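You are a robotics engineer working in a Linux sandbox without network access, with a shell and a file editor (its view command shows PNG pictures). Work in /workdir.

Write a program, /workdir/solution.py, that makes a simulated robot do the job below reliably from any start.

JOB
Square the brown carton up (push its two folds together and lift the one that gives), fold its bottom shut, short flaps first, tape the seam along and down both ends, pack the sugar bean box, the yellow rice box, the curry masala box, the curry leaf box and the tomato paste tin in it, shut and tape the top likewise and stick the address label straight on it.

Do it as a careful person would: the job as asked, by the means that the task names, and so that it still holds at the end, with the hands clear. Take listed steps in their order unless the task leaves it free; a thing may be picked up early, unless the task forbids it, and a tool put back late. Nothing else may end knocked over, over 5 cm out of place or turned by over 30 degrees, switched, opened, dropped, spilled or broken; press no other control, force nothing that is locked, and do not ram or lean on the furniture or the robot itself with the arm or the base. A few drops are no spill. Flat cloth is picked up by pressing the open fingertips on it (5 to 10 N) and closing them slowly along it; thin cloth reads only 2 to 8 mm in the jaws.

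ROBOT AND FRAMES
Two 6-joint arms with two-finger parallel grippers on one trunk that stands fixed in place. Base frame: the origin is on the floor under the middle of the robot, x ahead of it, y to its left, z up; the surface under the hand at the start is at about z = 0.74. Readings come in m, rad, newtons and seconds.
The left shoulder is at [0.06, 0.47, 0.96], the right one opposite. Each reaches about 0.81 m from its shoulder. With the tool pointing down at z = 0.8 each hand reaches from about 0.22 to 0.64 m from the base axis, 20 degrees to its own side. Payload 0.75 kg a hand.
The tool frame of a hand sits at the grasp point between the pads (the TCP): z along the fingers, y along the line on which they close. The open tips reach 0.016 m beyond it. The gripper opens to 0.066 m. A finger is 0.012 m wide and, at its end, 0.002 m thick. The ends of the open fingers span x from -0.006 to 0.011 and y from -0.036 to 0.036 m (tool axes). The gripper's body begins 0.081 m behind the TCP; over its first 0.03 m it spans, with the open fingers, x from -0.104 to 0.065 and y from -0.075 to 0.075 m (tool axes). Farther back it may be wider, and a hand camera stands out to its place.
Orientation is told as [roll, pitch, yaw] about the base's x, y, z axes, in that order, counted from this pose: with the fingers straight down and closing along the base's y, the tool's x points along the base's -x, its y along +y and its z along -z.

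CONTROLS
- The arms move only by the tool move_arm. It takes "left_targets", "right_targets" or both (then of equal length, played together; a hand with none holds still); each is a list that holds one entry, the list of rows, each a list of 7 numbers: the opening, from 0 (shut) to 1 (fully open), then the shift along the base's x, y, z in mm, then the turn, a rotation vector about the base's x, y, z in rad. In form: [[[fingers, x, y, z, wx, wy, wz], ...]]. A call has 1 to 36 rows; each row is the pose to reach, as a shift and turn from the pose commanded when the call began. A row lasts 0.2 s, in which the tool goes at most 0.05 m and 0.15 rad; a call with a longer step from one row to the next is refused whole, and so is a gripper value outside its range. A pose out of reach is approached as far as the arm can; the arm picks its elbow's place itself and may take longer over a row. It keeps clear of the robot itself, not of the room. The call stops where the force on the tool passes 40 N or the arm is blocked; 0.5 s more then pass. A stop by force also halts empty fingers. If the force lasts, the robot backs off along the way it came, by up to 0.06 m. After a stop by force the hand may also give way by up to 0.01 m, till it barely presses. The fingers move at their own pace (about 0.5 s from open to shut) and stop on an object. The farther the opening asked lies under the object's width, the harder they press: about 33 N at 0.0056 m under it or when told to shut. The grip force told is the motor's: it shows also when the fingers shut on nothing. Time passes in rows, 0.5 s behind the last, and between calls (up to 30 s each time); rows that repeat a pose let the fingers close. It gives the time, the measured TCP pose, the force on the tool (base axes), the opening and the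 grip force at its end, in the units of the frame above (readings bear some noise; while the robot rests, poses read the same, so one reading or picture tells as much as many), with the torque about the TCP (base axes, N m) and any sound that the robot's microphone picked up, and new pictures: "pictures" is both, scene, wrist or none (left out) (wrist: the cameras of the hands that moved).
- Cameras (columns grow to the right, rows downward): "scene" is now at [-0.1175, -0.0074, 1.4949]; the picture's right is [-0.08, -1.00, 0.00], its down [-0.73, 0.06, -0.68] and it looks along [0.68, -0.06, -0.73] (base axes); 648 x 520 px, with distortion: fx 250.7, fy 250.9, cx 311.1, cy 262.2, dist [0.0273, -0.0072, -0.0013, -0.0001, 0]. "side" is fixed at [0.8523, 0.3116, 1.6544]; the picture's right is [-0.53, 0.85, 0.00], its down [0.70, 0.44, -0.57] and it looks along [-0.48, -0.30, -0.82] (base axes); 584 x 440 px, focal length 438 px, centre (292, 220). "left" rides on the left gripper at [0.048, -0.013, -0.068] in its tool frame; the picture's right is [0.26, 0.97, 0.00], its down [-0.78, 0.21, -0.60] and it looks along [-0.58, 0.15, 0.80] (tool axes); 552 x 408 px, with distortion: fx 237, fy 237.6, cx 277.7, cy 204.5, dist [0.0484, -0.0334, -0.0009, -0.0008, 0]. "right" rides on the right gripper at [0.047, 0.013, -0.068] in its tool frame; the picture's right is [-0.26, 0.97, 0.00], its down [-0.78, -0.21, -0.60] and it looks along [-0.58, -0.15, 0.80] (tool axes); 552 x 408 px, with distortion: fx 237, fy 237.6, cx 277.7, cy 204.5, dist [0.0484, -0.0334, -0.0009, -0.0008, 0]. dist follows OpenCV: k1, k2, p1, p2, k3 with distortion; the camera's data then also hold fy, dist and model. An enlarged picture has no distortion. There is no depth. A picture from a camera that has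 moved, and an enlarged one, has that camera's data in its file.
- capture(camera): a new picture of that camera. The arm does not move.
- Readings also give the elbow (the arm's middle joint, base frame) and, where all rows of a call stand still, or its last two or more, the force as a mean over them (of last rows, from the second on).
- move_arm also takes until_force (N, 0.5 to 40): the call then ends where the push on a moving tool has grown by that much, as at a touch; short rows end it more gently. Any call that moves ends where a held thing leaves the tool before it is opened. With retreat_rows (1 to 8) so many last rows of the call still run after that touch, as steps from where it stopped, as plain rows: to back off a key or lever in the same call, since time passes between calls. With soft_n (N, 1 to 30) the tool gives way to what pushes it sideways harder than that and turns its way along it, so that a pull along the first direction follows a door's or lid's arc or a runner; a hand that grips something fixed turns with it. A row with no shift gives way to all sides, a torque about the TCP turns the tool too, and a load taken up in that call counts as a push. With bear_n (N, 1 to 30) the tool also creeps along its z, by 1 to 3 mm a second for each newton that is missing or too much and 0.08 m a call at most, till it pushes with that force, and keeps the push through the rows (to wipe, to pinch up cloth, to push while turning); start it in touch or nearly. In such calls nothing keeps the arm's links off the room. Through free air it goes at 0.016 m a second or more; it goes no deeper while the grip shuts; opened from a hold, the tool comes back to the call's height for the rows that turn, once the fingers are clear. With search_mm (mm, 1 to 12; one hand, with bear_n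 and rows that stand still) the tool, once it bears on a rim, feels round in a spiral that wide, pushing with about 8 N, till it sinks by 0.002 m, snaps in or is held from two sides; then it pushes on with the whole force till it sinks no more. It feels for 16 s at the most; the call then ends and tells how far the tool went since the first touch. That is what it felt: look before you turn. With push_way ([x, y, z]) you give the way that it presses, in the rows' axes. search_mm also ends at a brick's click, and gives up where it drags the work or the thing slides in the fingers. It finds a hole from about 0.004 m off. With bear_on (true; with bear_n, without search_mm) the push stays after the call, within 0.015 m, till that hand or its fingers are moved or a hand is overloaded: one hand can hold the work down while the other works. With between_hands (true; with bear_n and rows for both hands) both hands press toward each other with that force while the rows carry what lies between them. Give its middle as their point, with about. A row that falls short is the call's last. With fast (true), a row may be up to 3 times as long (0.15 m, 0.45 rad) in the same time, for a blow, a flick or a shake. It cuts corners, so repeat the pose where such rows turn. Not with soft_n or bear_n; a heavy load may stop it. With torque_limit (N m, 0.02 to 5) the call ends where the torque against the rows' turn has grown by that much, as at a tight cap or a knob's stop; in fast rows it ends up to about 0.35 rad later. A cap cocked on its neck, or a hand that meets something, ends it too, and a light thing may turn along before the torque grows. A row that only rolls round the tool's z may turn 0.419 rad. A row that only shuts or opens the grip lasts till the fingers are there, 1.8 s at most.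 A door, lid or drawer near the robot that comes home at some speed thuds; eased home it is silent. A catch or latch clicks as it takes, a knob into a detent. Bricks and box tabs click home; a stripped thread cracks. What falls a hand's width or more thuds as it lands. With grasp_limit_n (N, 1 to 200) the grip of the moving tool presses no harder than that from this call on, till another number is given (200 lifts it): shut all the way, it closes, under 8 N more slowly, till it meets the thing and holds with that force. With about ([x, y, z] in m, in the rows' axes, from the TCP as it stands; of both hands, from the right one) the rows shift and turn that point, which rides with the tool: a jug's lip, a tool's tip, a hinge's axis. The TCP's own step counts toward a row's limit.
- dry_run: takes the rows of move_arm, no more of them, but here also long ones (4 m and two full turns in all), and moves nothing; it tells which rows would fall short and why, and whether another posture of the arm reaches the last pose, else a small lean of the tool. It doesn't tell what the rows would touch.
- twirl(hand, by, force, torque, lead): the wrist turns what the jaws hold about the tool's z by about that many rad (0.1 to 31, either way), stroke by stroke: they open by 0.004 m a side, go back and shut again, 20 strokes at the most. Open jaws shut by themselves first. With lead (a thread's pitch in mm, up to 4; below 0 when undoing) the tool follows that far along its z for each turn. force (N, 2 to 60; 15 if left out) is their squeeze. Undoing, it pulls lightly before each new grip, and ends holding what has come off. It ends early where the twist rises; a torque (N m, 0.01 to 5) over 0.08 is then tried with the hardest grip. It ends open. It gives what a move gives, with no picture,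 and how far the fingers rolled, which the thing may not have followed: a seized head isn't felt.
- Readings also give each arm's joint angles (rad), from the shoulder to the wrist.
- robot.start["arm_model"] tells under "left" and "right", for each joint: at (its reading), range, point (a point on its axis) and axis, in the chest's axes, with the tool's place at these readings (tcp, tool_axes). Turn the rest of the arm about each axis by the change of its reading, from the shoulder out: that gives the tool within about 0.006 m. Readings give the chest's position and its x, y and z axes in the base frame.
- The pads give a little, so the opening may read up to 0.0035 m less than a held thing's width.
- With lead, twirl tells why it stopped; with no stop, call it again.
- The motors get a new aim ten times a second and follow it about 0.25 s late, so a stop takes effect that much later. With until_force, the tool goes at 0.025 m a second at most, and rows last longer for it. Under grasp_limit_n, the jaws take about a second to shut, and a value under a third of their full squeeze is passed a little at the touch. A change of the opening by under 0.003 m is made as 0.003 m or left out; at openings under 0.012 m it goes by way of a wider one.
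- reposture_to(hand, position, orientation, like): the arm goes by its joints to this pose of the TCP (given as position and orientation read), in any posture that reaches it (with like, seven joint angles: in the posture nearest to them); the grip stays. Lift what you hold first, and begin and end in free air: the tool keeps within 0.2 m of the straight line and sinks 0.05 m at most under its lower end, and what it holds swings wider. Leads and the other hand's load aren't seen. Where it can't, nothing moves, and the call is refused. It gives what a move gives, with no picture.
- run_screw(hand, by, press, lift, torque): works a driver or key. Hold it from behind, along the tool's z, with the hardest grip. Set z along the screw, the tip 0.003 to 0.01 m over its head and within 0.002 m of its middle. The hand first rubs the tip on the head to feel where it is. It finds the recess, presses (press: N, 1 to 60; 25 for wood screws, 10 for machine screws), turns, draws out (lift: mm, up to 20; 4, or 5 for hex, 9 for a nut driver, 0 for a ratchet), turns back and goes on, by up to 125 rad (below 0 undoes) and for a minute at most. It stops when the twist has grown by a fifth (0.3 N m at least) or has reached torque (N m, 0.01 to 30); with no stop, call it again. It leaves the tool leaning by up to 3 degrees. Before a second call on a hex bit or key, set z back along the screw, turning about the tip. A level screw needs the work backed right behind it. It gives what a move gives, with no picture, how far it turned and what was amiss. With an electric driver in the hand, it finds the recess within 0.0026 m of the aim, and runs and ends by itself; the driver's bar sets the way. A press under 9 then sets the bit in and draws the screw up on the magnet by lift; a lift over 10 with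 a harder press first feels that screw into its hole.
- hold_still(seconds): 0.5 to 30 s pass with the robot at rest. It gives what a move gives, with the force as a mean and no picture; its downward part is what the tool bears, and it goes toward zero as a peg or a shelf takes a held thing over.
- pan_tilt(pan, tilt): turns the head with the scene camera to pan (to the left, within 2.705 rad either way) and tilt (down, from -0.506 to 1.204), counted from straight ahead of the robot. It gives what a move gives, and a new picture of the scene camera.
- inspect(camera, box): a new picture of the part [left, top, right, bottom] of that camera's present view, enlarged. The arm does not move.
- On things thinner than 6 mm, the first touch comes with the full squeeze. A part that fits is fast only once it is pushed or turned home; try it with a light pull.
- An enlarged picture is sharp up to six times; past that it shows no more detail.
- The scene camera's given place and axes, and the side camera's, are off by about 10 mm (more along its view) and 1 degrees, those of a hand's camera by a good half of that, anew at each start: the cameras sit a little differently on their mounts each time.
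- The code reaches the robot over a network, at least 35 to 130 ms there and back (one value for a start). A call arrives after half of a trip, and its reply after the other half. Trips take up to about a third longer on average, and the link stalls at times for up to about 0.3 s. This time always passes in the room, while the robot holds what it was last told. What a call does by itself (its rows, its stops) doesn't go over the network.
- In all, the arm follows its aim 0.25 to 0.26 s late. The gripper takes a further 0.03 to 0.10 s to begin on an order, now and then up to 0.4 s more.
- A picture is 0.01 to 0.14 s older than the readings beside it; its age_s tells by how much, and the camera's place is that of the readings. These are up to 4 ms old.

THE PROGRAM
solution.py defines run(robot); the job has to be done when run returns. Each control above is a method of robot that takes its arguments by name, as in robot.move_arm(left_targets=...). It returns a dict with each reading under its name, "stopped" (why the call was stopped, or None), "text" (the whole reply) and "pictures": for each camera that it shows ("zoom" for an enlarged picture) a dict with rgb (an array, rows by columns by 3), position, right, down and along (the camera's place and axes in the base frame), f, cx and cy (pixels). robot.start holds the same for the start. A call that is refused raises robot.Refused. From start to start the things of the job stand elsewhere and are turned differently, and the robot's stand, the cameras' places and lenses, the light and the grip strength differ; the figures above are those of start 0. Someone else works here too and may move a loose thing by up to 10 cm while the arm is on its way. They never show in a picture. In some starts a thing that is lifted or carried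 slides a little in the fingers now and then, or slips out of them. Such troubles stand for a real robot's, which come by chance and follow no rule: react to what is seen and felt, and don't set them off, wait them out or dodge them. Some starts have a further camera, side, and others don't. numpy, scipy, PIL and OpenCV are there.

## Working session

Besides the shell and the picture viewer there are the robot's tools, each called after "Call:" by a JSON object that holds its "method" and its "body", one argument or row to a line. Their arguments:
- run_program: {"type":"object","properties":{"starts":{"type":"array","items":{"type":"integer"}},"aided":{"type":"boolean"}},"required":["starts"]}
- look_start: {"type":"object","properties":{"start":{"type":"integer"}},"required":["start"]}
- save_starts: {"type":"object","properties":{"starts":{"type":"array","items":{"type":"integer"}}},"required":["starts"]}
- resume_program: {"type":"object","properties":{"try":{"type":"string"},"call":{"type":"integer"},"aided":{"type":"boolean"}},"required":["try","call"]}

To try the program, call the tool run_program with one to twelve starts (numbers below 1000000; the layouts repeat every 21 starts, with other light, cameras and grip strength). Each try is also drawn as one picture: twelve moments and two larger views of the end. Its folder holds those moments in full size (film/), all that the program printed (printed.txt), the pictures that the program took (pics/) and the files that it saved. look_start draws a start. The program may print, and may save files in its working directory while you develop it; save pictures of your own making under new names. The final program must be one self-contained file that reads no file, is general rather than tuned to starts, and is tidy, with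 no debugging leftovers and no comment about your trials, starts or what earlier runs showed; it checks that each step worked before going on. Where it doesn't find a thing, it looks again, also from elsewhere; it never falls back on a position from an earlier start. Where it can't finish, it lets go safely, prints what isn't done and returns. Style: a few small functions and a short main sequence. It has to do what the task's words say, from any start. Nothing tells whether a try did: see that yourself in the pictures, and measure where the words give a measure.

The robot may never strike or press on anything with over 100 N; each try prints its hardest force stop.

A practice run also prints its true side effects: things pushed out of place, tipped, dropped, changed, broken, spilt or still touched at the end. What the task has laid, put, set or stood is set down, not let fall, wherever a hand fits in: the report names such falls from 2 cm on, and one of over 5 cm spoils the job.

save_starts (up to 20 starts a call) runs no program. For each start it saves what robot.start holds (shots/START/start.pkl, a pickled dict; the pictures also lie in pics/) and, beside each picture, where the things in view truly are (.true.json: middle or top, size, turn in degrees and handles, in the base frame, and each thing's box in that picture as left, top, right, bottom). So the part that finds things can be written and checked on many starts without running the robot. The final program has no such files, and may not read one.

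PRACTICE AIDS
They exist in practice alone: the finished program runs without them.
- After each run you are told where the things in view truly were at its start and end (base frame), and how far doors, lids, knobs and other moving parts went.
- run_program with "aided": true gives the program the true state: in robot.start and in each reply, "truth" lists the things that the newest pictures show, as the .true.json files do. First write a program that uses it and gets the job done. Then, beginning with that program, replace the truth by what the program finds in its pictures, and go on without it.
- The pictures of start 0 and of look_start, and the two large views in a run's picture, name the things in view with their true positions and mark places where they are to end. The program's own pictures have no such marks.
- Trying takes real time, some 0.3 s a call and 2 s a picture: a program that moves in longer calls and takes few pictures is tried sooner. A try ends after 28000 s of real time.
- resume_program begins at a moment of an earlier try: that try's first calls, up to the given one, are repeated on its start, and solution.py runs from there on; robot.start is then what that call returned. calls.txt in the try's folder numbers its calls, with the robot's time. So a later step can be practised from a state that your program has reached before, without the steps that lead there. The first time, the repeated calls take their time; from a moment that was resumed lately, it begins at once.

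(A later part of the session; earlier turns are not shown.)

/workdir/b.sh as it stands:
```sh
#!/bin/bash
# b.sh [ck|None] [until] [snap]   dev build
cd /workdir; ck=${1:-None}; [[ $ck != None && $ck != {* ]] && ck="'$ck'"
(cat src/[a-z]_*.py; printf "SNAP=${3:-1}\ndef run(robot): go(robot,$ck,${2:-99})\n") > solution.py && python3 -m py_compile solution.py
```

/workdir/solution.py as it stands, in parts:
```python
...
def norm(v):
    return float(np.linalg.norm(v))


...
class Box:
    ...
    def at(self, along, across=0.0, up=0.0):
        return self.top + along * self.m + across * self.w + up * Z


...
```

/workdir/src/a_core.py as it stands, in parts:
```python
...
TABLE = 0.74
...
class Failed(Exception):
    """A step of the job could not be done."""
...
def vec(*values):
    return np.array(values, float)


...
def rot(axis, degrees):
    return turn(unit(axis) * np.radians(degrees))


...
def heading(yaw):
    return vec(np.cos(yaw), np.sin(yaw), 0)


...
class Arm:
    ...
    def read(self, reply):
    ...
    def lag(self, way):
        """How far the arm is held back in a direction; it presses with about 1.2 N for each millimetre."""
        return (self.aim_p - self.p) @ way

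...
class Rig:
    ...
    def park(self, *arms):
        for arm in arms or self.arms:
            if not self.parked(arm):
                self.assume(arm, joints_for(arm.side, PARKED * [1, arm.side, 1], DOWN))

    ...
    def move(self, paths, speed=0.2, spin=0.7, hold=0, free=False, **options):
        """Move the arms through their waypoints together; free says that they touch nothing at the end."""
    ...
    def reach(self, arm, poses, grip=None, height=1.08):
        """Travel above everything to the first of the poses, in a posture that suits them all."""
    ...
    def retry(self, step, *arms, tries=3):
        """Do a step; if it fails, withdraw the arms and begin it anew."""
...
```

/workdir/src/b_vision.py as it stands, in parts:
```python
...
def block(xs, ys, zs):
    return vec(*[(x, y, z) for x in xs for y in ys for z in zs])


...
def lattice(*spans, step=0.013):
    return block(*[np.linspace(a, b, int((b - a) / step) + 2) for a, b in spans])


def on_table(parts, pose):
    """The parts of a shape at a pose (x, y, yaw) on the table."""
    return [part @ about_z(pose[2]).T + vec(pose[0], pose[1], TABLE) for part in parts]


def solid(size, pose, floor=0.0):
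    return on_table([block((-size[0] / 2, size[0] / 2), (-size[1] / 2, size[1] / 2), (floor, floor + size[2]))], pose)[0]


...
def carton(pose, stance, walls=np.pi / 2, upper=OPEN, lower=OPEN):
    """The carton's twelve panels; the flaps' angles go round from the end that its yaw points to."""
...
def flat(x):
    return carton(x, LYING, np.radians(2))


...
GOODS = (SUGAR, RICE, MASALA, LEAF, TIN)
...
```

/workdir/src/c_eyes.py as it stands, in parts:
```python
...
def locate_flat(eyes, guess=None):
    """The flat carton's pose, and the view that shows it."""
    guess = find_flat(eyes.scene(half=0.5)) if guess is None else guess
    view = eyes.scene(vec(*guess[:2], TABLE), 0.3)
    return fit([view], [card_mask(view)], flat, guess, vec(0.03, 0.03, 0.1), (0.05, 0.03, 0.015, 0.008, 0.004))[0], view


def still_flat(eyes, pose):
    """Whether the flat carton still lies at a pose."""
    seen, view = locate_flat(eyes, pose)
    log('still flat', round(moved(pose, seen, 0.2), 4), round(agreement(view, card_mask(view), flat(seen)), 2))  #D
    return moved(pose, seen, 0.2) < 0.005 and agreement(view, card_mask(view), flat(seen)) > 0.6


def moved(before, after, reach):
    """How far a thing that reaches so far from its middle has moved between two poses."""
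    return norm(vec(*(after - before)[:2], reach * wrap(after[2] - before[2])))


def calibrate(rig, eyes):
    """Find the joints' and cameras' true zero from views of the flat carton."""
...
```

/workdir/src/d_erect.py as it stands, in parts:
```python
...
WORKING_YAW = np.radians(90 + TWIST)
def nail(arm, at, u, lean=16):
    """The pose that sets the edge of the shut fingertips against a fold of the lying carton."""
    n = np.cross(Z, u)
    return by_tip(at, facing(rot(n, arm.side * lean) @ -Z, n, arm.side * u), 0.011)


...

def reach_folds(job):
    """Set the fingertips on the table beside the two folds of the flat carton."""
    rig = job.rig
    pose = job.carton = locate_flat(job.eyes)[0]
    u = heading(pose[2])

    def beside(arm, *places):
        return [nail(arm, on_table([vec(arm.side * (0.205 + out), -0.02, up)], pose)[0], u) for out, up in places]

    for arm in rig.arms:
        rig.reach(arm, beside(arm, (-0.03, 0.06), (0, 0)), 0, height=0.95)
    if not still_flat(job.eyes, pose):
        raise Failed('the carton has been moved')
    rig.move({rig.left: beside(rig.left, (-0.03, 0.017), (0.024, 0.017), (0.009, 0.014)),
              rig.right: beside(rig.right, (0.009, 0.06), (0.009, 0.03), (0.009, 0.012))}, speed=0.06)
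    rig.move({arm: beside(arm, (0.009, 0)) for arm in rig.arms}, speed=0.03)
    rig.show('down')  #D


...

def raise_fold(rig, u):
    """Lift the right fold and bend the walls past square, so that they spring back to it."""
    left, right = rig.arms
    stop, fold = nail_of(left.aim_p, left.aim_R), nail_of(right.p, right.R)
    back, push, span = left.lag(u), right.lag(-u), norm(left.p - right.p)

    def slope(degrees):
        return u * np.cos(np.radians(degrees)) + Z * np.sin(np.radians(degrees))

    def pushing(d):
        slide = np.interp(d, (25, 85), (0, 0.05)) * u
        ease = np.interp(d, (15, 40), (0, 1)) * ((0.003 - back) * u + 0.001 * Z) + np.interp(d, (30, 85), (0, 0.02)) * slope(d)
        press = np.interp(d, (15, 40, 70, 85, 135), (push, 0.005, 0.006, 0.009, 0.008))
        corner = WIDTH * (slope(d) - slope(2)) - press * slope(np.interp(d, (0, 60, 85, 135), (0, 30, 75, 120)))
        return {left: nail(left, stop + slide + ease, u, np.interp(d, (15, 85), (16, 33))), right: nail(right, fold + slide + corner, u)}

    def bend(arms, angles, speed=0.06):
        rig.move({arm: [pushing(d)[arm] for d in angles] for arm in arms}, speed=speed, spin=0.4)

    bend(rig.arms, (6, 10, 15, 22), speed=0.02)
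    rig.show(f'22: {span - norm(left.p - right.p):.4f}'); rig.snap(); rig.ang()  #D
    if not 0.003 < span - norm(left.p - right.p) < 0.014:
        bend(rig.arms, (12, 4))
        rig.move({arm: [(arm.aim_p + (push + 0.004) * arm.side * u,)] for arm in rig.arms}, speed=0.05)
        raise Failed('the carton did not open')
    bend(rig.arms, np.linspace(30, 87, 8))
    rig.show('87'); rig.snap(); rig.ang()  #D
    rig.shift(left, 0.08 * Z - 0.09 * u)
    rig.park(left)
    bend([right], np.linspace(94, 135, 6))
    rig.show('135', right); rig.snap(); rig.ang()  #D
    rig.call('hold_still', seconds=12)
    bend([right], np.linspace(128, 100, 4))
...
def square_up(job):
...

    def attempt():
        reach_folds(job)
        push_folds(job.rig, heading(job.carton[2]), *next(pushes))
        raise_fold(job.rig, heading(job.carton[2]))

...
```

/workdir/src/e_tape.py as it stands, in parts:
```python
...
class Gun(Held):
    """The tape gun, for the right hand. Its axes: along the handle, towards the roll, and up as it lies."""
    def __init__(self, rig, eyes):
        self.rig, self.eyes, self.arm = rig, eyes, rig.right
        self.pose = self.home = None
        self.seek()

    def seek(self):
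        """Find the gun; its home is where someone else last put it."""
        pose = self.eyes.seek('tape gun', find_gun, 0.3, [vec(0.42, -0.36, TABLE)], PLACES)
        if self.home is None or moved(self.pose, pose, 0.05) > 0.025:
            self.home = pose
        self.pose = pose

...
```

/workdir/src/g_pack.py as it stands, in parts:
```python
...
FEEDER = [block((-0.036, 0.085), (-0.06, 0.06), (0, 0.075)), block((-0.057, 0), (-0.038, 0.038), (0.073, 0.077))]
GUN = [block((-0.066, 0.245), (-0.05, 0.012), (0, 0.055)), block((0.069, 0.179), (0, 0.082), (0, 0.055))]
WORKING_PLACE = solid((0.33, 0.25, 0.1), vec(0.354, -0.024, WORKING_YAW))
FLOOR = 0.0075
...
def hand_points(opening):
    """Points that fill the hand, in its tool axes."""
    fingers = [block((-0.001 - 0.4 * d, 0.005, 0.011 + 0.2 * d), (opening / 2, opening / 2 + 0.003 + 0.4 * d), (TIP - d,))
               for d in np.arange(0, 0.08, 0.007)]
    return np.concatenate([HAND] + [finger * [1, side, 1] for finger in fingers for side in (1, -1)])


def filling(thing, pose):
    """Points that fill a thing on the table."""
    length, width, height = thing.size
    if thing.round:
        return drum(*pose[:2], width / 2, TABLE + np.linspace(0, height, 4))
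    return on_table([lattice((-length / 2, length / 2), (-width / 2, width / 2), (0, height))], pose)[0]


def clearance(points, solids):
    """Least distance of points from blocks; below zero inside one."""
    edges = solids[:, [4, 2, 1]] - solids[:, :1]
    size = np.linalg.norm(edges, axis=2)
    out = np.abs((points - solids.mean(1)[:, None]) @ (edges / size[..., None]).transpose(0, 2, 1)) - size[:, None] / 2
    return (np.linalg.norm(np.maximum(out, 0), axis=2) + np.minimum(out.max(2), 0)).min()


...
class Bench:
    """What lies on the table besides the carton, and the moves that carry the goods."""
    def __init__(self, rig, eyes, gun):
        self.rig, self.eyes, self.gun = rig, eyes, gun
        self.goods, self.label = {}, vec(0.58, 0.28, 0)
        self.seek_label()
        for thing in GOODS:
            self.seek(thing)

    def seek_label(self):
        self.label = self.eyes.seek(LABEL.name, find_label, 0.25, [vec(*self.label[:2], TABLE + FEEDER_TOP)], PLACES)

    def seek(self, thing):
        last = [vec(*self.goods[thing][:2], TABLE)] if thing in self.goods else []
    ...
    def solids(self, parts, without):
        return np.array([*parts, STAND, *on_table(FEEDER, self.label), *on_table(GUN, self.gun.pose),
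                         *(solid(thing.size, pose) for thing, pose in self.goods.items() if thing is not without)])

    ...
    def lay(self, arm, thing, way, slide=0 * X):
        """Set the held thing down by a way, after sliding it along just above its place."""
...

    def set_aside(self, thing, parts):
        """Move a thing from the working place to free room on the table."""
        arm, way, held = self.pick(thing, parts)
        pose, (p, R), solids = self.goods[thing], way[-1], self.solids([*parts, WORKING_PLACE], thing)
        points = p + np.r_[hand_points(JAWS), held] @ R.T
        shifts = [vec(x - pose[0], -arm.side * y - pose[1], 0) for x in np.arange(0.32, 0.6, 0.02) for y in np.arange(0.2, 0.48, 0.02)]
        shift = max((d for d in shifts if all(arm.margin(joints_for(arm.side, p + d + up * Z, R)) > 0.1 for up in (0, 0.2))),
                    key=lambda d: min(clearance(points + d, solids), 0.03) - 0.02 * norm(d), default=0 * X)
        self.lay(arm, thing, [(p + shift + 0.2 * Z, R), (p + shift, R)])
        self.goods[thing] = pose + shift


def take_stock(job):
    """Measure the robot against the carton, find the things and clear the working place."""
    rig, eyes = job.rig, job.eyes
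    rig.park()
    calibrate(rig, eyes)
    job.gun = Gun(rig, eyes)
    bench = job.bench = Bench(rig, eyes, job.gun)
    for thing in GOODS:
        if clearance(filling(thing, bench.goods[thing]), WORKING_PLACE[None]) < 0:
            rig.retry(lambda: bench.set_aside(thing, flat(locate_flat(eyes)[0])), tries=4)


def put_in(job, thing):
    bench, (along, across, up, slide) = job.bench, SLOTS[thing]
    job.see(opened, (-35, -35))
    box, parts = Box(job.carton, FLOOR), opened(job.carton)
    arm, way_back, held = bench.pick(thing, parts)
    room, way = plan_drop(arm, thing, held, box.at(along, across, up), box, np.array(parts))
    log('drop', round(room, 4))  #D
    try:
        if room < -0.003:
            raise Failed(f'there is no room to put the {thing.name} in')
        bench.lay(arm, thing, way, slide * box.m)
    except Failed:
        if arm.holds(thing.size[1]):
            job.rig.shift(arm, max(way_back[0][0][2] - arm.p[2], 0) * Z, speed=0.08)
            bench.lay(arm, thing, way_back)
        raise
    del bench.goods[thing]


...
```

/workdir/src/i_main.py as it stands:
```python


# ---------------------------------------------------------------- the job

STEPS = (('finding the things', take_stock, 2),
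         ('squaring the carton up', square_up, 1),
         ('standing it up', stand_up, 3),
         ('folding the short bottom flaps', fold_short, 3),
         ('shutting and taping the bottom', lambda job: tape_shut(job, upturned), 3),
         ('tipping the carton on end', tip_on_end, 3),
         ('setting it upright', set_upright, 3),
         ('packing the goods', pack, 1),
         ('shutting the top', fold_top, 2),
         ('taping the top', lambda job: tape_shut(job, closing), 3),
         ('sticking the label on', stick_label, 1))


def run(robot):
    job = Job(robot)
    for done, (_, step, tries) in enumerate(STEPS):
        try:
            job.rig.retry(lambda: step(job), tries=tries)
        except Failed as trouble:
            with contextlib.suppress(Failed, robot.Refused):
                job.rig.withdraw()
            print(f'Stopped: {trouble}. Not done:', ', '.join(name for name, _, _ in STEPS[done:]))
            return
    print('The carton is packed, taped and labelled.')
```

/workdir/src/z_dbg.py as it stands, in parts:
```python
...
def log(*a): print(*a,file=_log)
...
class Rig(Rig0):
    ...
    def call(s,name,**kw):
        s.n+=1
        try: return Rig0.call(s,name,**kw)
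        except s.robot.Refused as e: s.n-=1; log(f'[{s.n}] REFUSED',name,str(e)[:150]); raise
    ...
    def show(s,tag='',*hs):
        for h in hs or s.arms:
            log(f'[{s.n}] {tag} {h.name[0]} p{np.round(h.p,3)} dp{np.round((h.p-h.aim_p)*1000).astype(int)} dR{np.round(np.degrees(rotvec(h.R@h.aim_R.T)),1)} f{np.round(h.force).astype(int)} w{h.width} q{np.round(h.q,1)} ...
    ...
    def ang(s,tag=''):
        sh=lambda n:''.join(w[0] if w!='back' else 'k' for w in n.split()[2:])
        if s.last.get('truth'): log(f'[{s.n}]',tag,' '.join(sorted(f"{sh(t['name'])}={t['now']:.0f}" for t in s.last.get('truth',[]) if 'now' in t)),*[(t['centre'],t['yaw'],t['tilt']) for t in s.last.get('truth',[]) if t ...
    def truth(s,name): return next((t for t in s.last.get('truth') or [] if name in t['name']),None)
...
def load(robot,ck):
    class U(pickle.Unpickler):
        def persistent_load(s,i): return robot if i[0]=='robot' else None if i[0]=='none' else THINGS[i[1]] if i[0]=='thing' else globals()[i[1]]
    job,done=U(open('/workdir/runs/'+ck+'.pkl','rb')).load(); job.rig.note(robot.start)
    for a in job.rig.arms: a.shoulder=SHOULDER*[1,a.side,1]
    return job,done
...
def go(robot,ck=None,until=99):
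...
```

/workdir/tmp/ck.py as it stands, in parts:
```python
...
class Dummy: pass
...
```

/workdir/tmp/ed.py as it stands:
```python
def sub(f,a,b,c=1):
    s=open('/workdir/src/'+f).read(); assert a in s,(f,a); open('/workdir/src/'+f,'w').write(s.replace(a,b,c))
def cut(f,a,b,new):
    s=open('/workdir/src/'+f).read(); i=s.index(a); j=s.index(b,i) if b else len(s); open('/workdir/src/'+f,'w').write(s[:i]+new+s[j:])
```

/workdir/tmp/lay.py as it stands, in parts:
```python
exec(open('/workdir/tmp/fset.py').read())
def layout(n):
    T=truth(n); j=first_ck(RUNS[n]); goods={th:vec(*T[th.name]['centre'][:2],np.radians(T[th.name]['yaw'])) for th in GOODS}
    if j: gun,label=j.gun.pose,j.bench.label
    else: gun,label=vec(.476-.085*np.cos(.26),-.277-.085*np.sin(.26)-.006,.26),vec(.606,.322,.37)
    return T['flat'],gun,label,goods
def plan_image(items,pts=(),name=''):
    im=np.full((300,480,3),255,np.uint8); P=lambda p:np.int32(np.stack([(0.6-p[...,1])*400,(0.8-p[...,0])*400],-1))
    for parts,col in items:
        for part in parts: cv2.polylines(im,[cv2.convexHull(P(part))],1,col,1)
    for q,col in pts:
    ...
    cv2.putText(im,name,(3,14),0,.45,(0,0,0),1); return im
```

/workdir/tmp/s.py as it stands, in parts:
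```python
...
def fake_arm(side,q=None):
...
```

View /workdir/tmp/m.png

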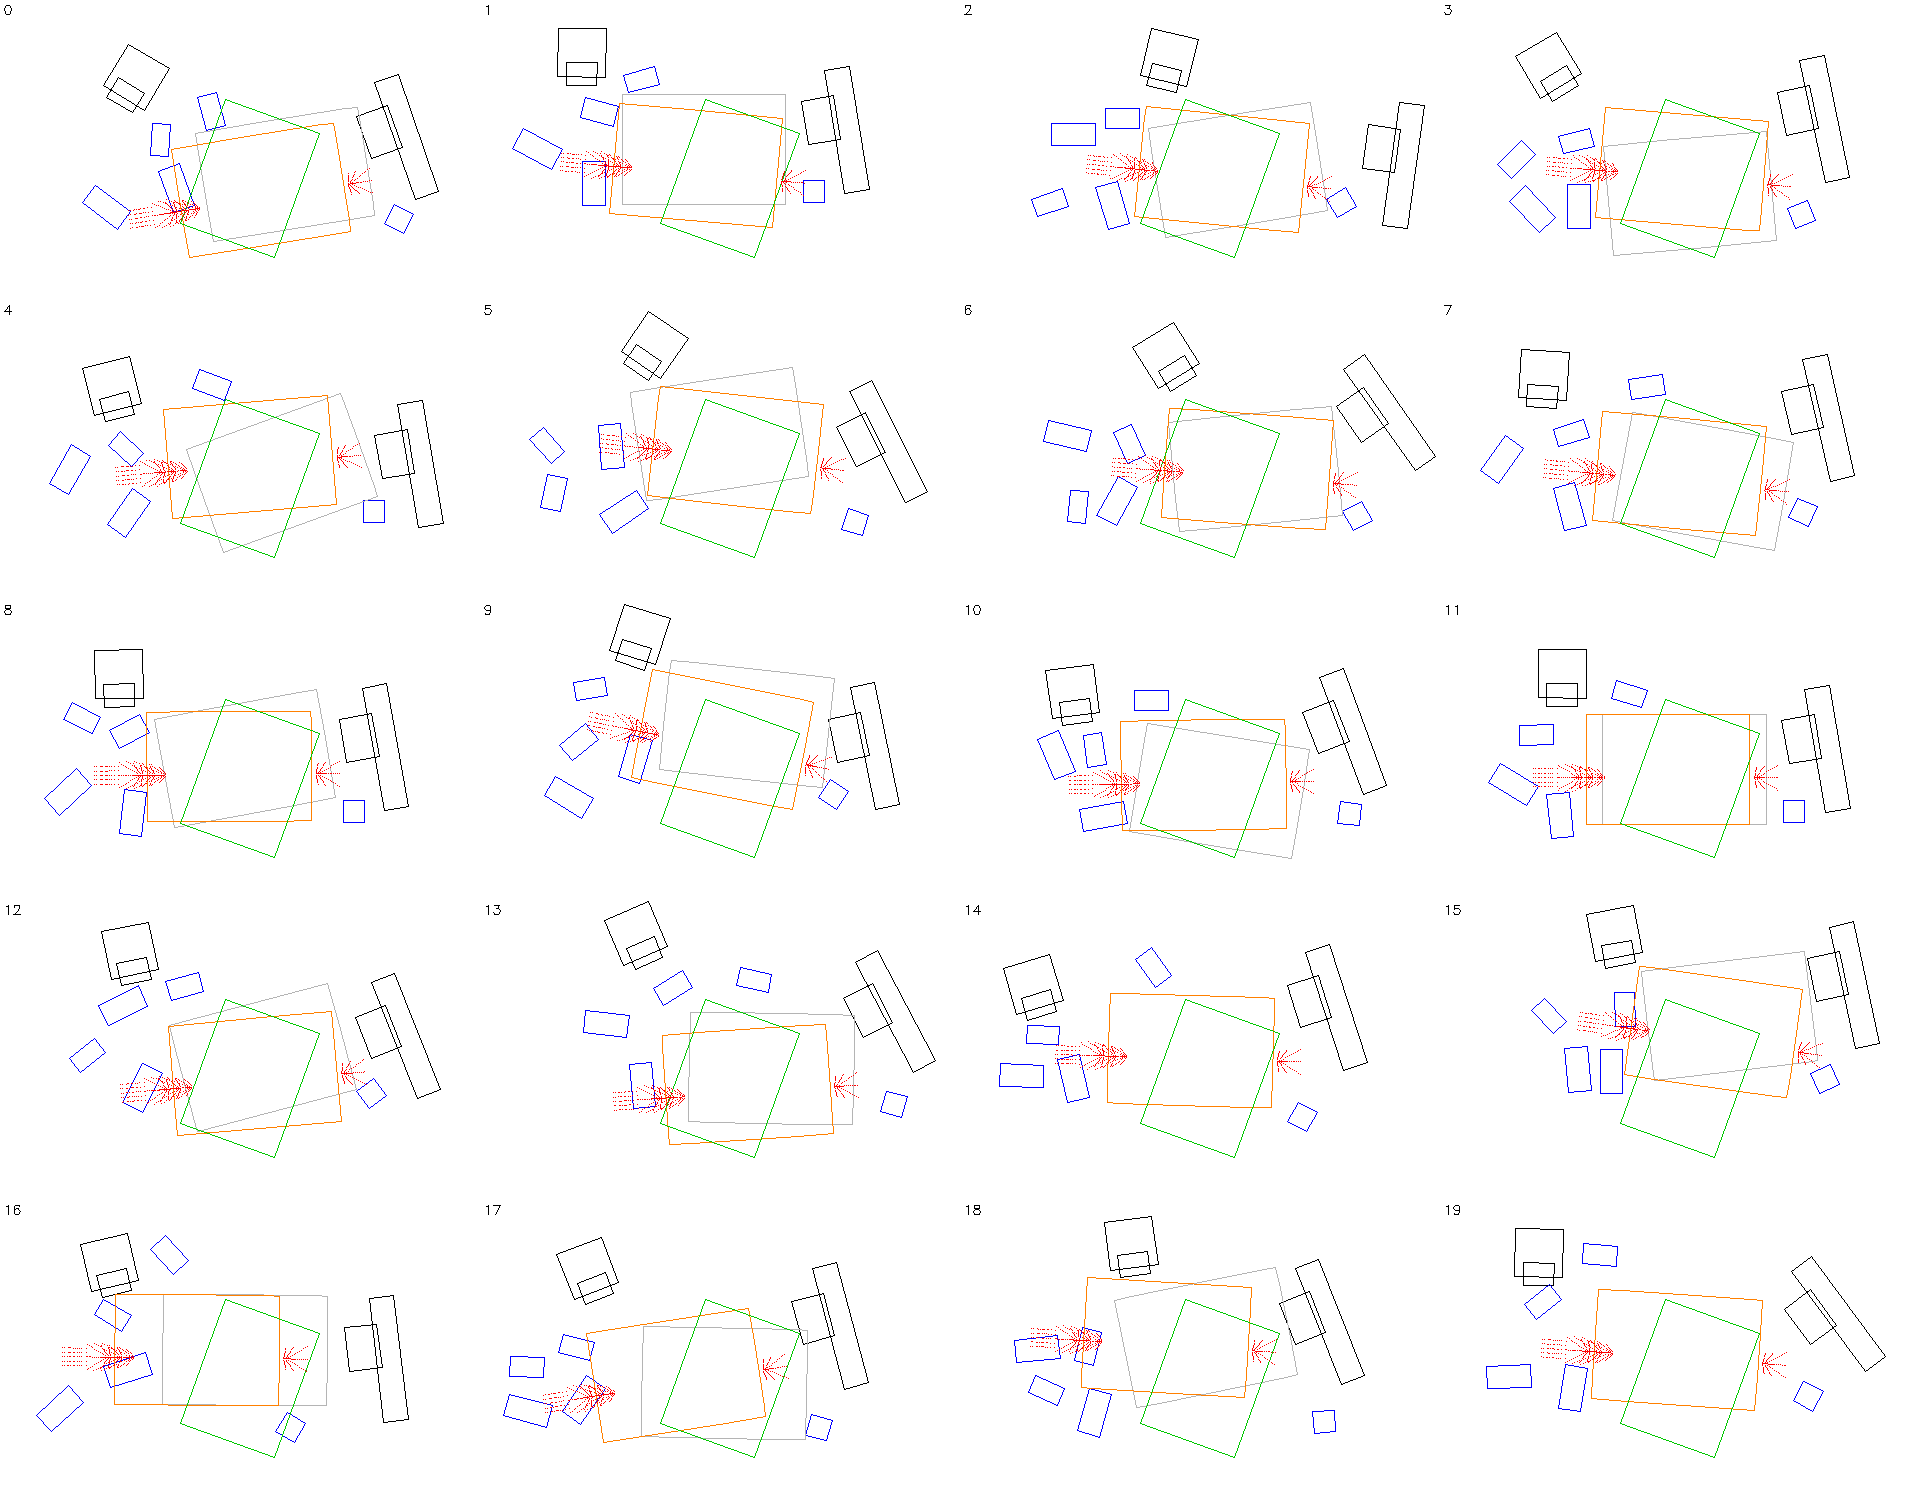

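```bash
cd /workdir; sed -n 15,46p runs/074_start0/log.txt | cut -c1-170; echo; sed -n 5,46p runs/074_start4/log.txt | cut -c1-170;  sed -n 5,16p runs/074_start8/log.txt | cut -c1-170; ls runs/074_start0/pics/1[3-7]*png runs/074_start4/pics/{098,099,1[0-4]}*png
```

```text
[123] down l p[0.311 0.113 0.756] dp[0 0 3] dR[-0.   0.1 -0.1] f[-5  9 12] w0.0 q[0.9 0.5 1.9 0.3 0.4 2.3]
[123] down r p[ 0.387 -0.34   0.756] dp[-1 -1  3] dR[-0.1  0.4 -0.3] f[-9 -5 18] w0.0 q[0.2 0.5 2.1 0.5 0.6 1.2]
-0.0007 0.0003 [-0.0001, -0.0023] [-2.1  2.2  2.2] [-3.4 -0.6  1.6]
-0.0006 0.0006 [0.0017, 0.0019] [ 4.  -5.2 -3.2] [-0.8 -0.1 -3.8]
-0.0009 0.0005 [-0.0012, -0.0027] [-2.   0.2  5. ] [-3.7 -1.6  1.9]
-0.0007 -0.0002 [0.0008, 0.0026] [ 3.  -2.8 -3. ] [ 0.  -1.2 -3.4]
-0.0003 0.0048 [0.0009, 0.0016] [-4.2  5.9  8.9] [-5.3 -9.7 13.1]
0.0 0.0111 [0.0012, 0.001] [-9.3 13.  14.4] [ -8.4 -17.8  20.5]
0.0004 0.0165 [0.001, 0.0013] [-12.1  16.   19. ] [-10.1 -25.3  26.3]
[133]  STOP stopped in row 1 (right hand): the force on the tool passed its limit at 54 N (the readings are from after the stop); the commande
[133] TROUBLE stopped in row 1 (right hand): the force on the tool passed its limit at 54 N (the readings are from after the attempt:1070 push_folds:1023
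[133]  l p[0.312 0.108 0.759] dp[0 0 0] dR[0. 0. 0.] f[0 0 2] w0.0 q[0.9 0.5 1.9 0.3 0.4 2.4]
[133]  r p[ 0.387 -0.319  0.765] dp[0 0 0] dR[0. 0. 0.] f[1 0 4] w0.0003 q[0.3 0.4 2.1 0.5 0.6 1.3]
[134]  fbf=0 kbf=0 ktf=0 kw=178 lbf=0 ltf=0 lw=2 ([0.353, -0.022, 0.743], -81.0, 1)
still flat 0.0002 0.94
[157] down l p[0.317 0.12  0.756] dp[0 0 3] dR[-0.  -0.2 -0.4] f[-5  9 14] w0.0 q[0.9 0.5 2.  0.4 0.4 2.3]
[157] down r p[ 0.378 -0.335  0.756] dp[-1 -1  3] dR[ 0.   0.1 -0. ] f[-9 -4 20] w0.0 q[0.2 0.4 2.2 0.5 0.6 1.2]
-0.001 0.0007 [0.0028, -0.0012] [-1.2  1.4 -3.6] [-1.2  0.2  1.6]
-0.0017 -0.0011 [-0.0015, -0.0013] [-0.5  0.   9.7] [ 0.6 -0.2 -3.6]
-0.0028 -0.0001 [0.0027, 0.0031] [ 3.9 -3.9 -3.4] [-0.6 -0.7 -2.6]
-0.0024 0.0004 [-0.0012, -0.0024] [1.5 1.2 7.7] [-4.5 -2.2  2.2]
-0.002 0.0006 [-0.0002, 0.0026] [ 0.2  1.3 -0.2] [-0.8 -0.5 -4. ]
-0.0007 0.0012 [-0.0014, -0.0006] [-2.9  2.2  4.4] [-5.6 -5.4  8. ]
-0.0 0.0029 [-0.0008, -0.0006] [ 1.6  0.7 -3.4] [-4.1 -6.1  9.2]
0.0013 0.0045 [-0.0001, -0.0004] [-0.5  3.5 -5.2] [-3.  -7.5  6.6]
0.0017 0.004 [0.0006, -0.0001] [-2.4  5.9 -0.7] [-3.4 -5.7  7.1]
0.0018 0.0044 [-0.0007, 0.0] [-4.   7.7  2.8] [-1.8 -5.9  7.1]
0.0016 0.0044 [-0.0006, 0.0003] [-0.8  1.3 -2.6] [-3.9 -5.1  6.4]
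0.0008 0.0043 [0.0012, 0.0007] [ 2.5 -0.5 -4.9] [-3.2 -4.7  7.5]
0.0001 0.0055 [0.0007, 0.0008] [ 2.1  0.4 -0.5] [-3.6 -7.3 10.6]
-0.0005 0.0058 [-0.0006, 0.0009] [ 1.5 -1.6  0.5] [ -3.8 -10.5  13.4]
[174] TROUBLE the fingers slid over the folds attempt:1070 push_folds:1025

[83] down l p[0.271 0.106 0.755] dp[-1  1  2] dR[ 0.4  0.2 -0.1] f[-6 12 17] w0.0 q[1.  0.5 2.  0.2 0.3 2.8]
[83] down r p[ 0.431 -0.325  0.755] dp[1 1 2] dR[ 0.1  0.1 -0.1] f[-1 -1 10] w0.0 q[0.2 0.6 1.9 0.4 0.8 1.1]
-0.0006 -0.0009 [-0.0008, -0.0018] [ 3.7 -3.7 -3.8] [-0.1  0.1  1.5]
-0.0018 -0.0006 [0.0007, 0.002] [ 2.  -4.3 -4.9] [ 2.6  0.2 -3.6]
-0.0015 -0.0004 [0.0007, -0.0023] [ 3.1 -5.6 -4.4] [ 2.3 -1.3  2.4]
-0.0021 0.0011 [0.0009, 0.0039] [0.  1.2 1.8] [ 4.6  0.2 -3.6]
-0.0018 0.0022 [-0.0012, -0.001] [ 0.8  0.6 10.8] [ 2.5 -3.9  9.6]
-0.0003 0.0005 [-0.0013, 0.0023] [ 0.7  1.4 -2.1] [ 3.2  0.1 -3.1]
0.0002 0.0039 [-0.0001, 0.0012] [-1.6  3.5 -3.8] [-2.1 -7.  13.3]
0.0012 0.0096 [0.0002, 0.0011] [-2.6  5.8 -1.5] [ -5.2 -11.9  20.4]
0.003 0.0146 [-0.001, 0.0008] [-5.4 11.2  7.3] [ -4.6 -15.9  24.1]
0.005 0.0184 [-0.0009, 0.0011] [-8.  15.3  9.7] [ -3.3 -19.5  24.7]
[96] 22: 0.0275 l p[0.273 0.098 0.759] dp[ 0 -1  1] dR[-0.1 -0.2 -0. ] f[ 3 -5 -3] w0.0 q[1.  0.5 2.  0.2 0.3 2.8]
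[96] 22: 0.0275 r p[ 0.413 -0.266  0.818] dp[-1  0  0] dR[ 0.1 -0.  -0.1] f[ 2  0 -3] w0.0 q[0.4 0.4 1.9 0.4 0.9 1.4]
[96]  fbf=-0 kbf=-0 ktf=0 kw=178 lbf=0 ltf=0 lw=2 ([0.344, -0.019, 0.742], -71.0, 0)
[98] TROUBLE the carton did not open attempt:1071 raise_fold:1052
[98]  l p[0.267 0.118 0.759] dp[ 1 -1  0] dR[-0.3 -0.1  0.1] f[ 3 -5 -3] w0.0 q[1.  0.5 2.1 0.2 0.3 2.8]
[98]  r p[ 0.422 -0.296  0.765] dp[-2 -1 -3] dR[-0.3  0.7 -0. ] f[-3  0  2] w0.0 q[0.3 0.5 1.9 0.4 0.8 1.2]
[99]  fbf=-0 kbf=-0 ktf=0 kw=178 lbf=0 ltf=0 lw=2 ([0.344, -0.02, 0.744], -71.0, 1)
still flat 0.0001 1.0
[122] down l p[0.272 0.108 0.755] dp[-1  0  3] dR[ 0.2 -0.1  0.1] f[-8 13 15] w0.0 q[1.  0.5 2.  0.1 0.3 2.8]
[122] down r p[ 0.434 -0.322  0.755] dp[-1 -2  2] dR[-0.1  0.5  0. ] f[-5 -4 15] w0.0 q[0.2 0.6 1.9 0.4 0.8 1.2]
0.0019 -0.0007 [0.0, 0.0028] [ 1.5 -2.2 -3.4] [-0.8  0.8 -4.5]
0.0027 0.0004 [-0.0007, -0.0022] [-2.5  3.3  2. ] [1.8 0.6 3. ]
0.0029 -0.0009 [-0.001, 0.0024] [-2.5  4.2  0.9] [ 6.3  1.6 -3.4]
0.0024 0.0001 [0.0, -0.0022] [ 0.9 -0.3 -4.3] [ 0.1 -2.6  6.7]
0.0008 0.0006 [0.001, 0.003] [ 2.  -3.4 -3.6] [ 5.3  0.6 -2.2]
-0.0012 0.0062 [0.0038, 0.0008] [-0.3 -1.5  1.2] [ 2.4 -6.6  9.4]
-0.0031 0.0122 [0.0035, 0.0007] [-2.   3.3 14.7] [ -1.  -12.2  19.2]
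-0.0049 0.0181 [0.0023, 0.0013] [-4.2  4.6 20. ] [ -2.1 -18.9  24.8]
-0.0049 0.0153 [-0.0016, -0.0005] [-3.7  4.3 22.6] [  0.6 -14.3  15.7]
-0.0035 0.0043 [-0.0013, 0.0006] [-0.5 -1.9  1.2] [-2.4 -1.2  1.9]
-0.0012 0.0053 [-0.0013, 0.0005] [ 0.6  0.5 -1.8] [-3.2 -8.2 15.8]
0.0014 0.0107 [-0.0013, 0.0004] [-0.7  5.4  1.2] [ -4.1 -13.7  17.3]
0.0048 0.0138 [-0.0012, 0.0007] [-6.3 15.   8.7] [ -1.  -14.   17.7]
0.0081 0.0121 [-0.0014, 0.001] [-12.4  19.   17. ] [ -1.3 -13.2  17.2]
[139] TROUBLE the fingers slid over the folds attempt:1070 push_folds:1025
[139]  l p[0.272 0.106 0.755] dp[-7  9  0] dR[ 1.6  0.9 -0.4] f[-15  24  21] w0.0 q[1.  0.5 2.  0.1 0.4 2.8]
[139]  r p[ 0.419 -0.255  0.764] dp[14 -9 11] dR[ 0.3 -1.3 -1. ] f[ -1 -15  19] w0.0 q[0.4 0.6 1.9 0.4 0.7 1.3]
[140]  fbf=-0 ftf=-0 kbf=-0 ktf=0 kw=178 lbf=0 ltf=0 lw=2 ([0.34, -0.009, 0.746], -70.0, 2)
[141]  STOP stopped in row 1 (left hand): the force on the tool passed its limit at 51 N (the readings are from after the stop); the commanded
[141] TROUBLE stopped in row 1 (left hand): the force on the tool passed its limit at 51 N (the readings are from after the  square_up:1073 withdraw:424
[80] down l p[0.343 0.208 0.756] dp[ 2 -2  3] dR[-0.3 -0.1 -0.5] f[-6  7 22] w0.0 q[0.6 0.5 2.1 0.5 0.4 1.9]
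[80] down r p[ 0.427 -0.241  0.757] dp[-1  0  5] dR[-0.1 -0.   0.1] f[-6 -2 12] w0.0 q[0.4 0.6 1.8 0.4 0.7 1.5]
0.0002 -0.0002 [-0.0013, -0.0002] [-5.8  4.7  6. ] [-3.8 -2.   1.3]
-0.001 0.0002 [0.0019, 0.001] [-0.2 -0.9 -3.4] [-5.2 -2.2  1.3]
0.0003 0.0005 [-0.0011, 0.0009] [ 0.9  1.1 10. ] [-4.3 -2.5  3.2]
0.0002 0.0016 [-0.0005, -0.0007] [-4.7  3.5  1.7] [-4.1 -5.   2.8]
0.0011 0.0065 [-0.0007, -0.0004] [ 2.7  0.9 -3.4] [-2.7 -9.1  3.4]
0.003 0.0111 [0.0001, -0.001] [-2.2  8.5 -2.8] [ -3.2 -14.2   3.7]
0.0056 0.0164 [-0.0008, -0.0007] [-6.  13.8  4.3] [ -2.4 -15.3   3.4]
0.0082 0.0187 [-0.001, -0.0004] [-6.  17.9 10. ] [ -2.2 -17.4   3.9]
[91] 22: 0.0063 l p[0.343 0.206 0.756] dp[ 0  7 -3] dR[0.6 0.5 0.2] f[ 2  7 -2] w0.0 q[0.6 0.5 2.1 0.6 0.4 1.9]
[91] 22: 0.0063 r p[ 0.434 -0.207  0.819] dp[  9 -13   0] dR[-0.7 -0.4 -1.1] f[  3 -12  -1] w0.0 q[0.5 0.5 1.7 0.3 0.9 1.7]
runs/074_start0/pics/132_zoom.png
runs/074_start0/pics/133_zoom.png
runs/074_start0/pics/141_zoom.png
runs/074_start0/pics/156_scene.png
runs/074_start0/pics/170_zoom.png
runs/074_start0/pics/171_zoom.png
runs/074_start0/pics/179_zoom.png
runs/074_start4/pics/117_scene.png
runs/074_start4/pics/132_zoom.png
runs/074_start4/pics/133_zoom.png
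runs/074_start4/pics/141_zoom.pngls: cannot access 'runs/074_start4/pics/098*png': No such file or directory
ls: cannot access 'runs/074_start4/pics/099*png': No such file or directory
```

```bash
cd /workdir; python3 - <<'E'
import pickle,glob
seen=set()
for f in sorted(glob.glob('runs/074_start[08]/v*box.pkl'))[:40]:
    for t in pickle.load(open(f,'rb'))['truth'] or []:
        if t['name'] not in seen and not t['name'].startswith('brown'): seen.add(t['name']); print({k:v for k,v in t.items() if k!='box'})
E
```

```text
{'name': 'sugar bean box', 'centre': [0.395, 0.297, 0.761], 'size': [0.11, 0.056, 0.042], 'yaw': 20.0, 'tilt': 0, 'foot_top_z': [0.74, 0.782]}
{'name': 'yellow rice box', 'centre': [0.282, 0.334, 0.761], 'size': [0.11, 0.056, 0.042], 'yaw': -127.0, 'tilt': 0, 'foot_top_z': [0.74, 0.782]}
{'name': 'curry masala box', 'centre': [0.518, 0.417, 0.755], 'size': [0.085, 0.05, 0.03], 'yaw': 15.0, 'tilt': 0, 'foot_top_z': [0.74, 0.77]}
{'name': 'curry leaf box', 'centre': [0.45, 0.199, 0.754], 'size': [0.08, 0.046, 0.028], 'yaw': -3.0, 'tilt': 0, 'foot_top_z': [0.74, 0.768]}
{'name': 'tomato paste tin', 'centre': [0.252, -0.398, 0.759], 'size': [0.054, 0.054, 0.038], 'yaw': -117.0, 'tilt': 0, 'foot_top_z': [0.74, 0.778]}
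{'name': 'address label', 'centre': [0.581, 0.265, 0.815], 'size': [0.076, 0.114, 0.0], 'yaw': -123.0, 'tilt': 0, 'foot_top_z': [0.814, 0.816]}
{'name': 'red tape gun', 'centre': [0.436, -0.388, 0.769], 'size': [0.307, 0.125, 0.058], 'yaw': 19.0, 'tilt': 0, 'foot_top_z': [0.74, 0.798], 'handles': [[0.354, -0.435, 0.769]]}
{'name': 'label feeder', 'centre': [0.603, 0.251, 0.777], 'size': [0.12, 0.118, 0.075], 'yaw': -123.0, 'tilt': 0, 'foot_top_z': [0.74, 0.815]}
```

```bash
cd /workdir; python3 - <<'E'
exec(open('tmp/ed.py').read())
cut('d_erect.py','def reach_folds(job):','def raise_fold','''def at_fold(arm, pose, out, up, lean=16):
    """The nail pose so far beyond one fold of the flat carton, and above the table."""
    return nail(arm, on_table([vec(arm.side * (0.205 + out), -0.02, up)], pose)[0], heading(pose[2]), lean)


def plan_squaring(rig, bench, pose):
    """Where to slide the flat carton so that both hands have room at its folds, and which goods are then in the way."""
    hands = [at_fold(arm, vec(0, 0, 0), *place) for arm, *place in (
        (rig.right, 0.012, 0), (rig.left, 0.012, 0), (rig.left, -0.017, 0.012, 25), (rig.left, -0.045, 0.027, 33))]
    hands = np.concatenate([p - TABLE * Z + hand_points(0) @ R.T for p, R in hands])
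    hands, sheet = hands[hands[:, 2] < 0.09], lattice((-0.205, 0.205), (-0.137, 0.137), (0.005, 0.005), step=0.025)
    limit = max(on_table([sheet], pose)[0][:, 0].max(), 0.53)
    fixed = np.array([*on_table(FEEDER, bench.label), *on_table(GUN, bench.gun.pose)])
    in_working_place = bench.within(lattice_of(WORKING_PLACE))

    def judge(goal):
        way = [on_table([sheet], pose + t * (goal - pose))[0] for t in (0.3, 0.6, 1) if (goal != pose).any()]
        points = np.concatenate(on_table([hands], goal) + way)
        goods, ahead = bench.within(points), 0.205 * np.cos(goal[2])
        cost = (sum(1 + thing.round for thing in goods - in_working_place) + 4 * moved(pose, goal, 0.2) + 0.2 * bool(way)
                - 300 * min(clearance(points, fixed), 0.01) + 100 * max(points[:, 0].max() - limit, 0) * bool(way)
                + 100 * max(0.35 - goal[0] - ahead, 0) + 50 * max(0.31 - goal[0] + ahead, 0))
        return cost, goal, goods | in_working_place

    shifts = itertools.product(np.arange(-2, 5) * 0.02, np.arange(-2, 7) * 0.02, np.radians(range(-15, 16, 5)))
    return min((judge(pose + shift) for shift in shifts), key=lambda plan: plan[0])[1:]


def make_room(job):
    """Move the goods that are in the way, and slide the flat carton under the fingertips to where it can be squared."""
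    rig, bench = job.rig, job.bench
    bench.look()
    pose = locate_flat(job.eyes)[0]
    goal, goods = plan_squaring(rig, bench, pose)
    log('room', pose, goal - pose, [thing.name for thing in goods])  #D
    needed = [solid((0.41, 0.27, 0.1), pose), solid((0.52, 0.28, 0.1), goal), WORKING_PLACE]
    for thing in filter(goods.__contains__, GOODS):
        rig.retry(lambda: bench.set_aside(thing, flat(pose), needed), tries=4)
    if moved(pose, goal, 0.2) > 0.005:
        ways = {arm: [at_fold(arm, at, -0.07, up) for at, up in ((pose, 0.04), (pose, 0.004), (goal, 0.004), (goal, 0.05))]
                for arm in rig.arms}
        for arm in rig.arms:
            rig.reach(arm, ways[arm], 0, height=0.95)
        if not still_flat(job.eyes, pose):
            raise Failed('the carton has been moved')
        rig.move({arm: way[1:2] for arm, way in ways.items()}, speed=0.04); rig.show('press')  #D
        rig.move(ways, speed=0.04) if 0 else rig.move({arm: way[2:] for arm, way in ways.items()}, speed=0.04)
        rig.park()
    job.carton = locate_flat(job.eyes, goal)[0]
    log('slid', job.carton - goal); rig.ang()  #D
    if moved(job.carton, goal, 0.2) > 0.025:
        raise Failed('the flat carton did not get to its place')


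def reach_folds(job):
    """Set the fingertips on the table beside the two folds of the flat carton."""
    rig, pose = job.rig, job.carton
    for arm in rig.arms:
        rig.reach(arm, [at_fold(arm, pose, 0.009, up) for up in (0.07, 0)], 0, height=0.95)
    if not still_flat(job.eyes, pose):
        raise Failed('the carton has been moved')
    for up, speed in ((0.012, 0.06), (0.001, 0.03)):
        rig.move({arm: [at_fold(arm, pose, 0.009, up)] for arm in rig.arms}, speed=speed)
    rig.show('down')  #D
    if any(arm.lag(-Z) > 0.006 for arm in rig.arms):
        raise Failed('the fingers did not get down beside the folds')


def push_folds(rig, u, push, higher):
    """Press the folds together, each just where its two layers meet: the left hand stands and the right one pushes.

    The hands move one way only, since their joints' friction spoils small steps to and fro."""
    left, right = rig.arms
    stop, level = left.p + 0.005 * u, right.p[2] + 0.0066 + higher
    rig.move({left: [(left.aim_p + 0.005 * u,)],
              right: [(right.p + 0.018 * Z + 0.002 * u,), (right.p + (0.0105 + higher) * Z,)]}, speed=0.03)
    for _ in range(14):
        log(round(left.lag(u), 4), round(right.lag(-u), 4), np.round([(left.p - stop) @ u, left.p[2] - stop[2], right.p[2] - level], 4), left.force, right.force)  #D
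        missing, above = push - right.lag(-u), max(right.p[2] - level, 0) * (right.lag(-u) < 0.004)
        if missing < 0.001:
            return
        step = 0.0005 if above > 0.0015 else min(missing + 0.001, 0.006)
        rig.move({left: [(left.aim_p + max((stop - left.p) @ u, 0) * u,)], right: [(right.aim_p - step * u - above * Z,)]}, speed=0.03)
        if left.p[2] > stop[2] + 0.004 or right.p[2] > level + 0.006:
            break
    ease_off(rig, u)
    raise Failed('the fingers slid over the folds')


def ease_off(rig, u):
    rig.move({arm: [(arm.p + 0.006 * arm.side * u + 0.002 * Z,)] for arm in rig.arms}, speed=0.05)


''')
sub('d_erect.py',"        rig.move({arm: [(arm.aim_p + (push + 0.004) * arm.side * u,)] for arm in rig.arms}, speed=0.05)\n","        ease_off(rig, u)\n")
sub('d_erect.py',"np.interp(d, (30, 85), (0, 0.02)) * slope(d)","np.interp(d, (25, 85), (0, 0.032)) * slope(d)")
sub('d_erect.py',"    def attempt():\n        reach_folds(job)","    def attempt():\n        make_room(job)\n        reach_folds(job)")
sub('d_erect.py',"    in_working_place = bench.within(lattice_of(WORKING_PLACE))\n","    in_working_place = {thing for thing, at in bench.goods.items() if clearance(filling(thing, at), WORKING_PLACE[None]) < 0}\n")
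sub('d_erect.py',"goods, ahead = bench.within(points), 0.205 * np.cos(goal[2])","goods = {thing for thing, at in bench.goods.items() if clearance(points, solid(thing.size, at)[None]) < 0.004}\n        ahead = 0.205 * np.cos(goal[2])")
sub('g_pack.py',"GUN = [block((-0.066, 0.245), (-0.05, 0.012), (0, 0.055)), block((0.069, 0.179), (0, 0.082), (0, 0.055))]",
"""GUN = [block((-0.066, 0.07), (-0.012, 0.012), (0, 0.044)), block((0.06, 0.245), (-0.048, -0.005), (0, 0.055))] + [
    block((-0.055, 0.055), (-0.023, 0.023), (0, 0.054)) @ rot(Z, a) + vec(0.124, 0.027, 0) for a in (0, 45, 90, 135)]""")
cut('g_pack.py','        self.goods, self.label = {}','    def seek_label','''        self.goods, self.label = {}, vec(0.58, 0.28, 0)

    def look(self):
        self.gun.seek()
        self.seek_label()
        for thing in GOODS:
            self.seek(thing)

''')
sub('e_tape.py',"        self.pose = self.home = None\n        self.seek()\n","        self.pose = self.home = None\n")
sub('g_pack.py','''    def set_aside(self, thing, parts):
        """Move a thing from the working place to free room on the table."""''','''    def set_aside(self, thing, parts, needed):
        """Move a thing to free room on the table, out of the blocks of room that are needed."""''')
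sub('g_pack.py',"self.solids([*parts, WORKING_PLACE], thing)","self.solids(needed, thing)")
cut('g_pack.py','def take_stock(job):','def put_in','')
sub('i_main.py',"STEPS = (('finding the things', take_stock, 2),",'''def get_ready(job):
    job.rig.park()
    calibrate(job.rig, job.eyes)
    job.gun = Gun(job.rig, job.eyes)
    job.bench = Bench(job.rig, job.eyes, job.gun)


STEPS = (('finding the carton', get_ready, 2),''')
E
cat > tmp/t5.py <<'E'
exec(open('/workdir/tmp/lay.py').read())
import time
rig=Dummy(); rig.left,rig.right=rig.arms=fake_arm(-1),fake_arm(1)
for n in range(20):
    pose,gun,label,goods=layout(n); b=Dummy(); b.gun=Dummy(); b.gun.pose,b.label,b.goods=gun,label,goods
    t=time.time(); goal,way=plan_squaring(rig,b,pose)
    print(n,pose[:2],np.degrees(pose[2]).round(),'move',(goal-pose)[:2],np.degrees(goal-pose)[2].round(),[t.name for t in way],round(time.time()-t,1))
E
python3 tmp/t5.py
```

```text
0 [ 0.364 -0.113] -81.0 move [0.   0.04] -5.0 ['sugar bean box', 'curry masala box'] 1.2
1 [0.426 0.04 ] -90.0 move [0. 0.] 0.0 ['sugar bean box'] 1.1
2 [ 0.375 -0.095] -81.0 move [0.   0.02] -10.0 [] 1.2
3 [ 0.316 -0.025] -85.0 move [ 0.02 -0.02] 0.0 [] 1.2
4 [ 0.368 -0.105] -70.0 move [0.02 0.06] -10.0 [] 1.2
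5 [0.464 0.001] -81.0 move [-0.04 -0.04] -15.0 [] 1.2
6 [ 0.378 -0.138] -84.0 move [0. 0.] 0.0 [] 1.2
7 [ 0.346 -0.058] -100.0 move [0.02 0.02] 10.0 [] 1.2
8 [ 0.404 -0.013] -80.0 move [-0.02  0.02] -10.0 [] 1.2
9 [ 0.49  -0.067] -96.0 move [-0.04  0.06] -5.0 ['sugar bean box'] 1.2
10 [ 0.323 -0.049] -99.0 move [0.04 0.  ] 10.0 [] 1.1
11 [ 0.376 -0.01 ] -90.0 move [0. 0.] 0.0 [] 1.2
12 [ 0.406 -0.057] -75.0 move [-0.04  0.02] 0.0 [] 1.2
13 [ 0.379 -0.129] -91.0 move [0. 0.] 0.0 [] 1.2
14 [0.424 0.023] -92.0 move [0. 0.] 0.0 [] 1.1
15 [ 0.51  -0.124] -83.0 move [-0.02  0.  ] 0.0 [] 1.2
16 [ 0.425 -0.013] -91.0 move [-0.02  0.02] -5.0 ['sugar bean box', 'tomato paste tin'] 1.1
17 [ 0.342 -0.011] -91.0 move [0. 0.] 0.0 [] 1.1
18 [ 0.456 -0.016] -78.0 move [0.   0.04] -15.0 ['curry masala box'] 1.1
19 [0.426 0.008] -94.0 move [0. 0.] 0.0 [] 1.1
```

```bash
cd /workdir; python3 - <<'E'
exec(open('tmp/ed.py').read())
sub('d_erect.py',"""        rig.move({arm: way[1:2] for arm, way in ways.items()}, speed=0.04); rig.show('press')  #D
        rig.move(ways, speed=0.04) if 0 else rig.move({arm: way[2:] for arm, way in ways.items()}, speed=0.04)
""","""        rig.move({arm: way[1:2] for arm, way in ways.items()}, speed=0.04); rig.show('press')  #D
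        rig.move({arm: way[1:] for arm, way in ways.items()}, speed=0.04)
""")
sub('g_pack.py',"WORKING_PLACE = solid((0.33, 0.25, 0.1), vec(0.354, -0.024, WORKING_YAW))","WORKING_PLACE = np.array([solid((0.33, 0.25, 0.1), vec(0.354, -0.024, WORKING_YAW)), solid((0.26, 0.29, 0.1), vec(0.32, -0.025, 0))])")
sub('d_erect.py',"WORKING_PLACE[None]","WORKING_PLACE")
sub('d_erect.py',"goal), WORKING_PLACE]","goal), *WORKING_PLACE]")
sub('g_pack.py',"""        shifts = [vec(x - pose[0], -arm.side * y - pose[1], 0) for x in np.arange(0.32, 0.6, 0.02) for y in np.arange(0.2, 0.48, 0.02)]
""","""        outermost = max(-arm.side * at[1] for at in (*self.goods.values(), self.gun.pose - 0.12 * Y))
        shifts = [vec(x - pose[0], -arm.side * y - pose[1], 0)
                  for x in np.arange(0.3, 0.6, 0.02) for y in np.arange(0.2, max(outermost + 0.02, 0.43), 0.02)]
""")
sub('d_erect.py',"    bend(rig.arms, (6, 10, 15, 22), speed=0.02)\n","""    if DBG.get('trial'):  #D
        bend(rig.arms, (6, 10, 15), speed=0.02); rig.call('capture', camera='scene')  #D
        log('TRIAL', DBG['trial'], round(span - norm(left.p - right.p), 4), (rig.truth('left wall') or {}).get('now')); bend(rig.arms, (10, 4)); return ease_off(rig, u)  #D
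    bend(rig.arms, (6, 10, 15, 22), speed=0.02)
""")
E
cat >> src/z_dbg.py <<'E'
def trials(job,plan):
    rig=job.rig; make_room(job)
    for push,higher in plan:
        DBG['trial']=(push,higher)
        try:
            reach_folds(job); push_folds(rig,heading(job.carton[2]),push,higher); raise_fold(rig,heading(job.carton[2]))
        except Failed as e: log('TRIAL',push,higher,'failed',str(e)[:80])
        rig.move({a:[(a.aim_p+.08*Z,)] for a in rig.arms}); job.carton=locate_flat(job.eyes,job.carton)[0]; rig.ang()
    DBG['trial']=None; rig.park()
E
./b.sh None 0 0; cat >> solution.py <<'E'
def run(robot):
    job=go(robot,None,0); trials(job,((.012,0),(.012,.002),(.012,-.002),(.018,0))); square_up(job); log('DONE')
E
```

```text
(no output)
```

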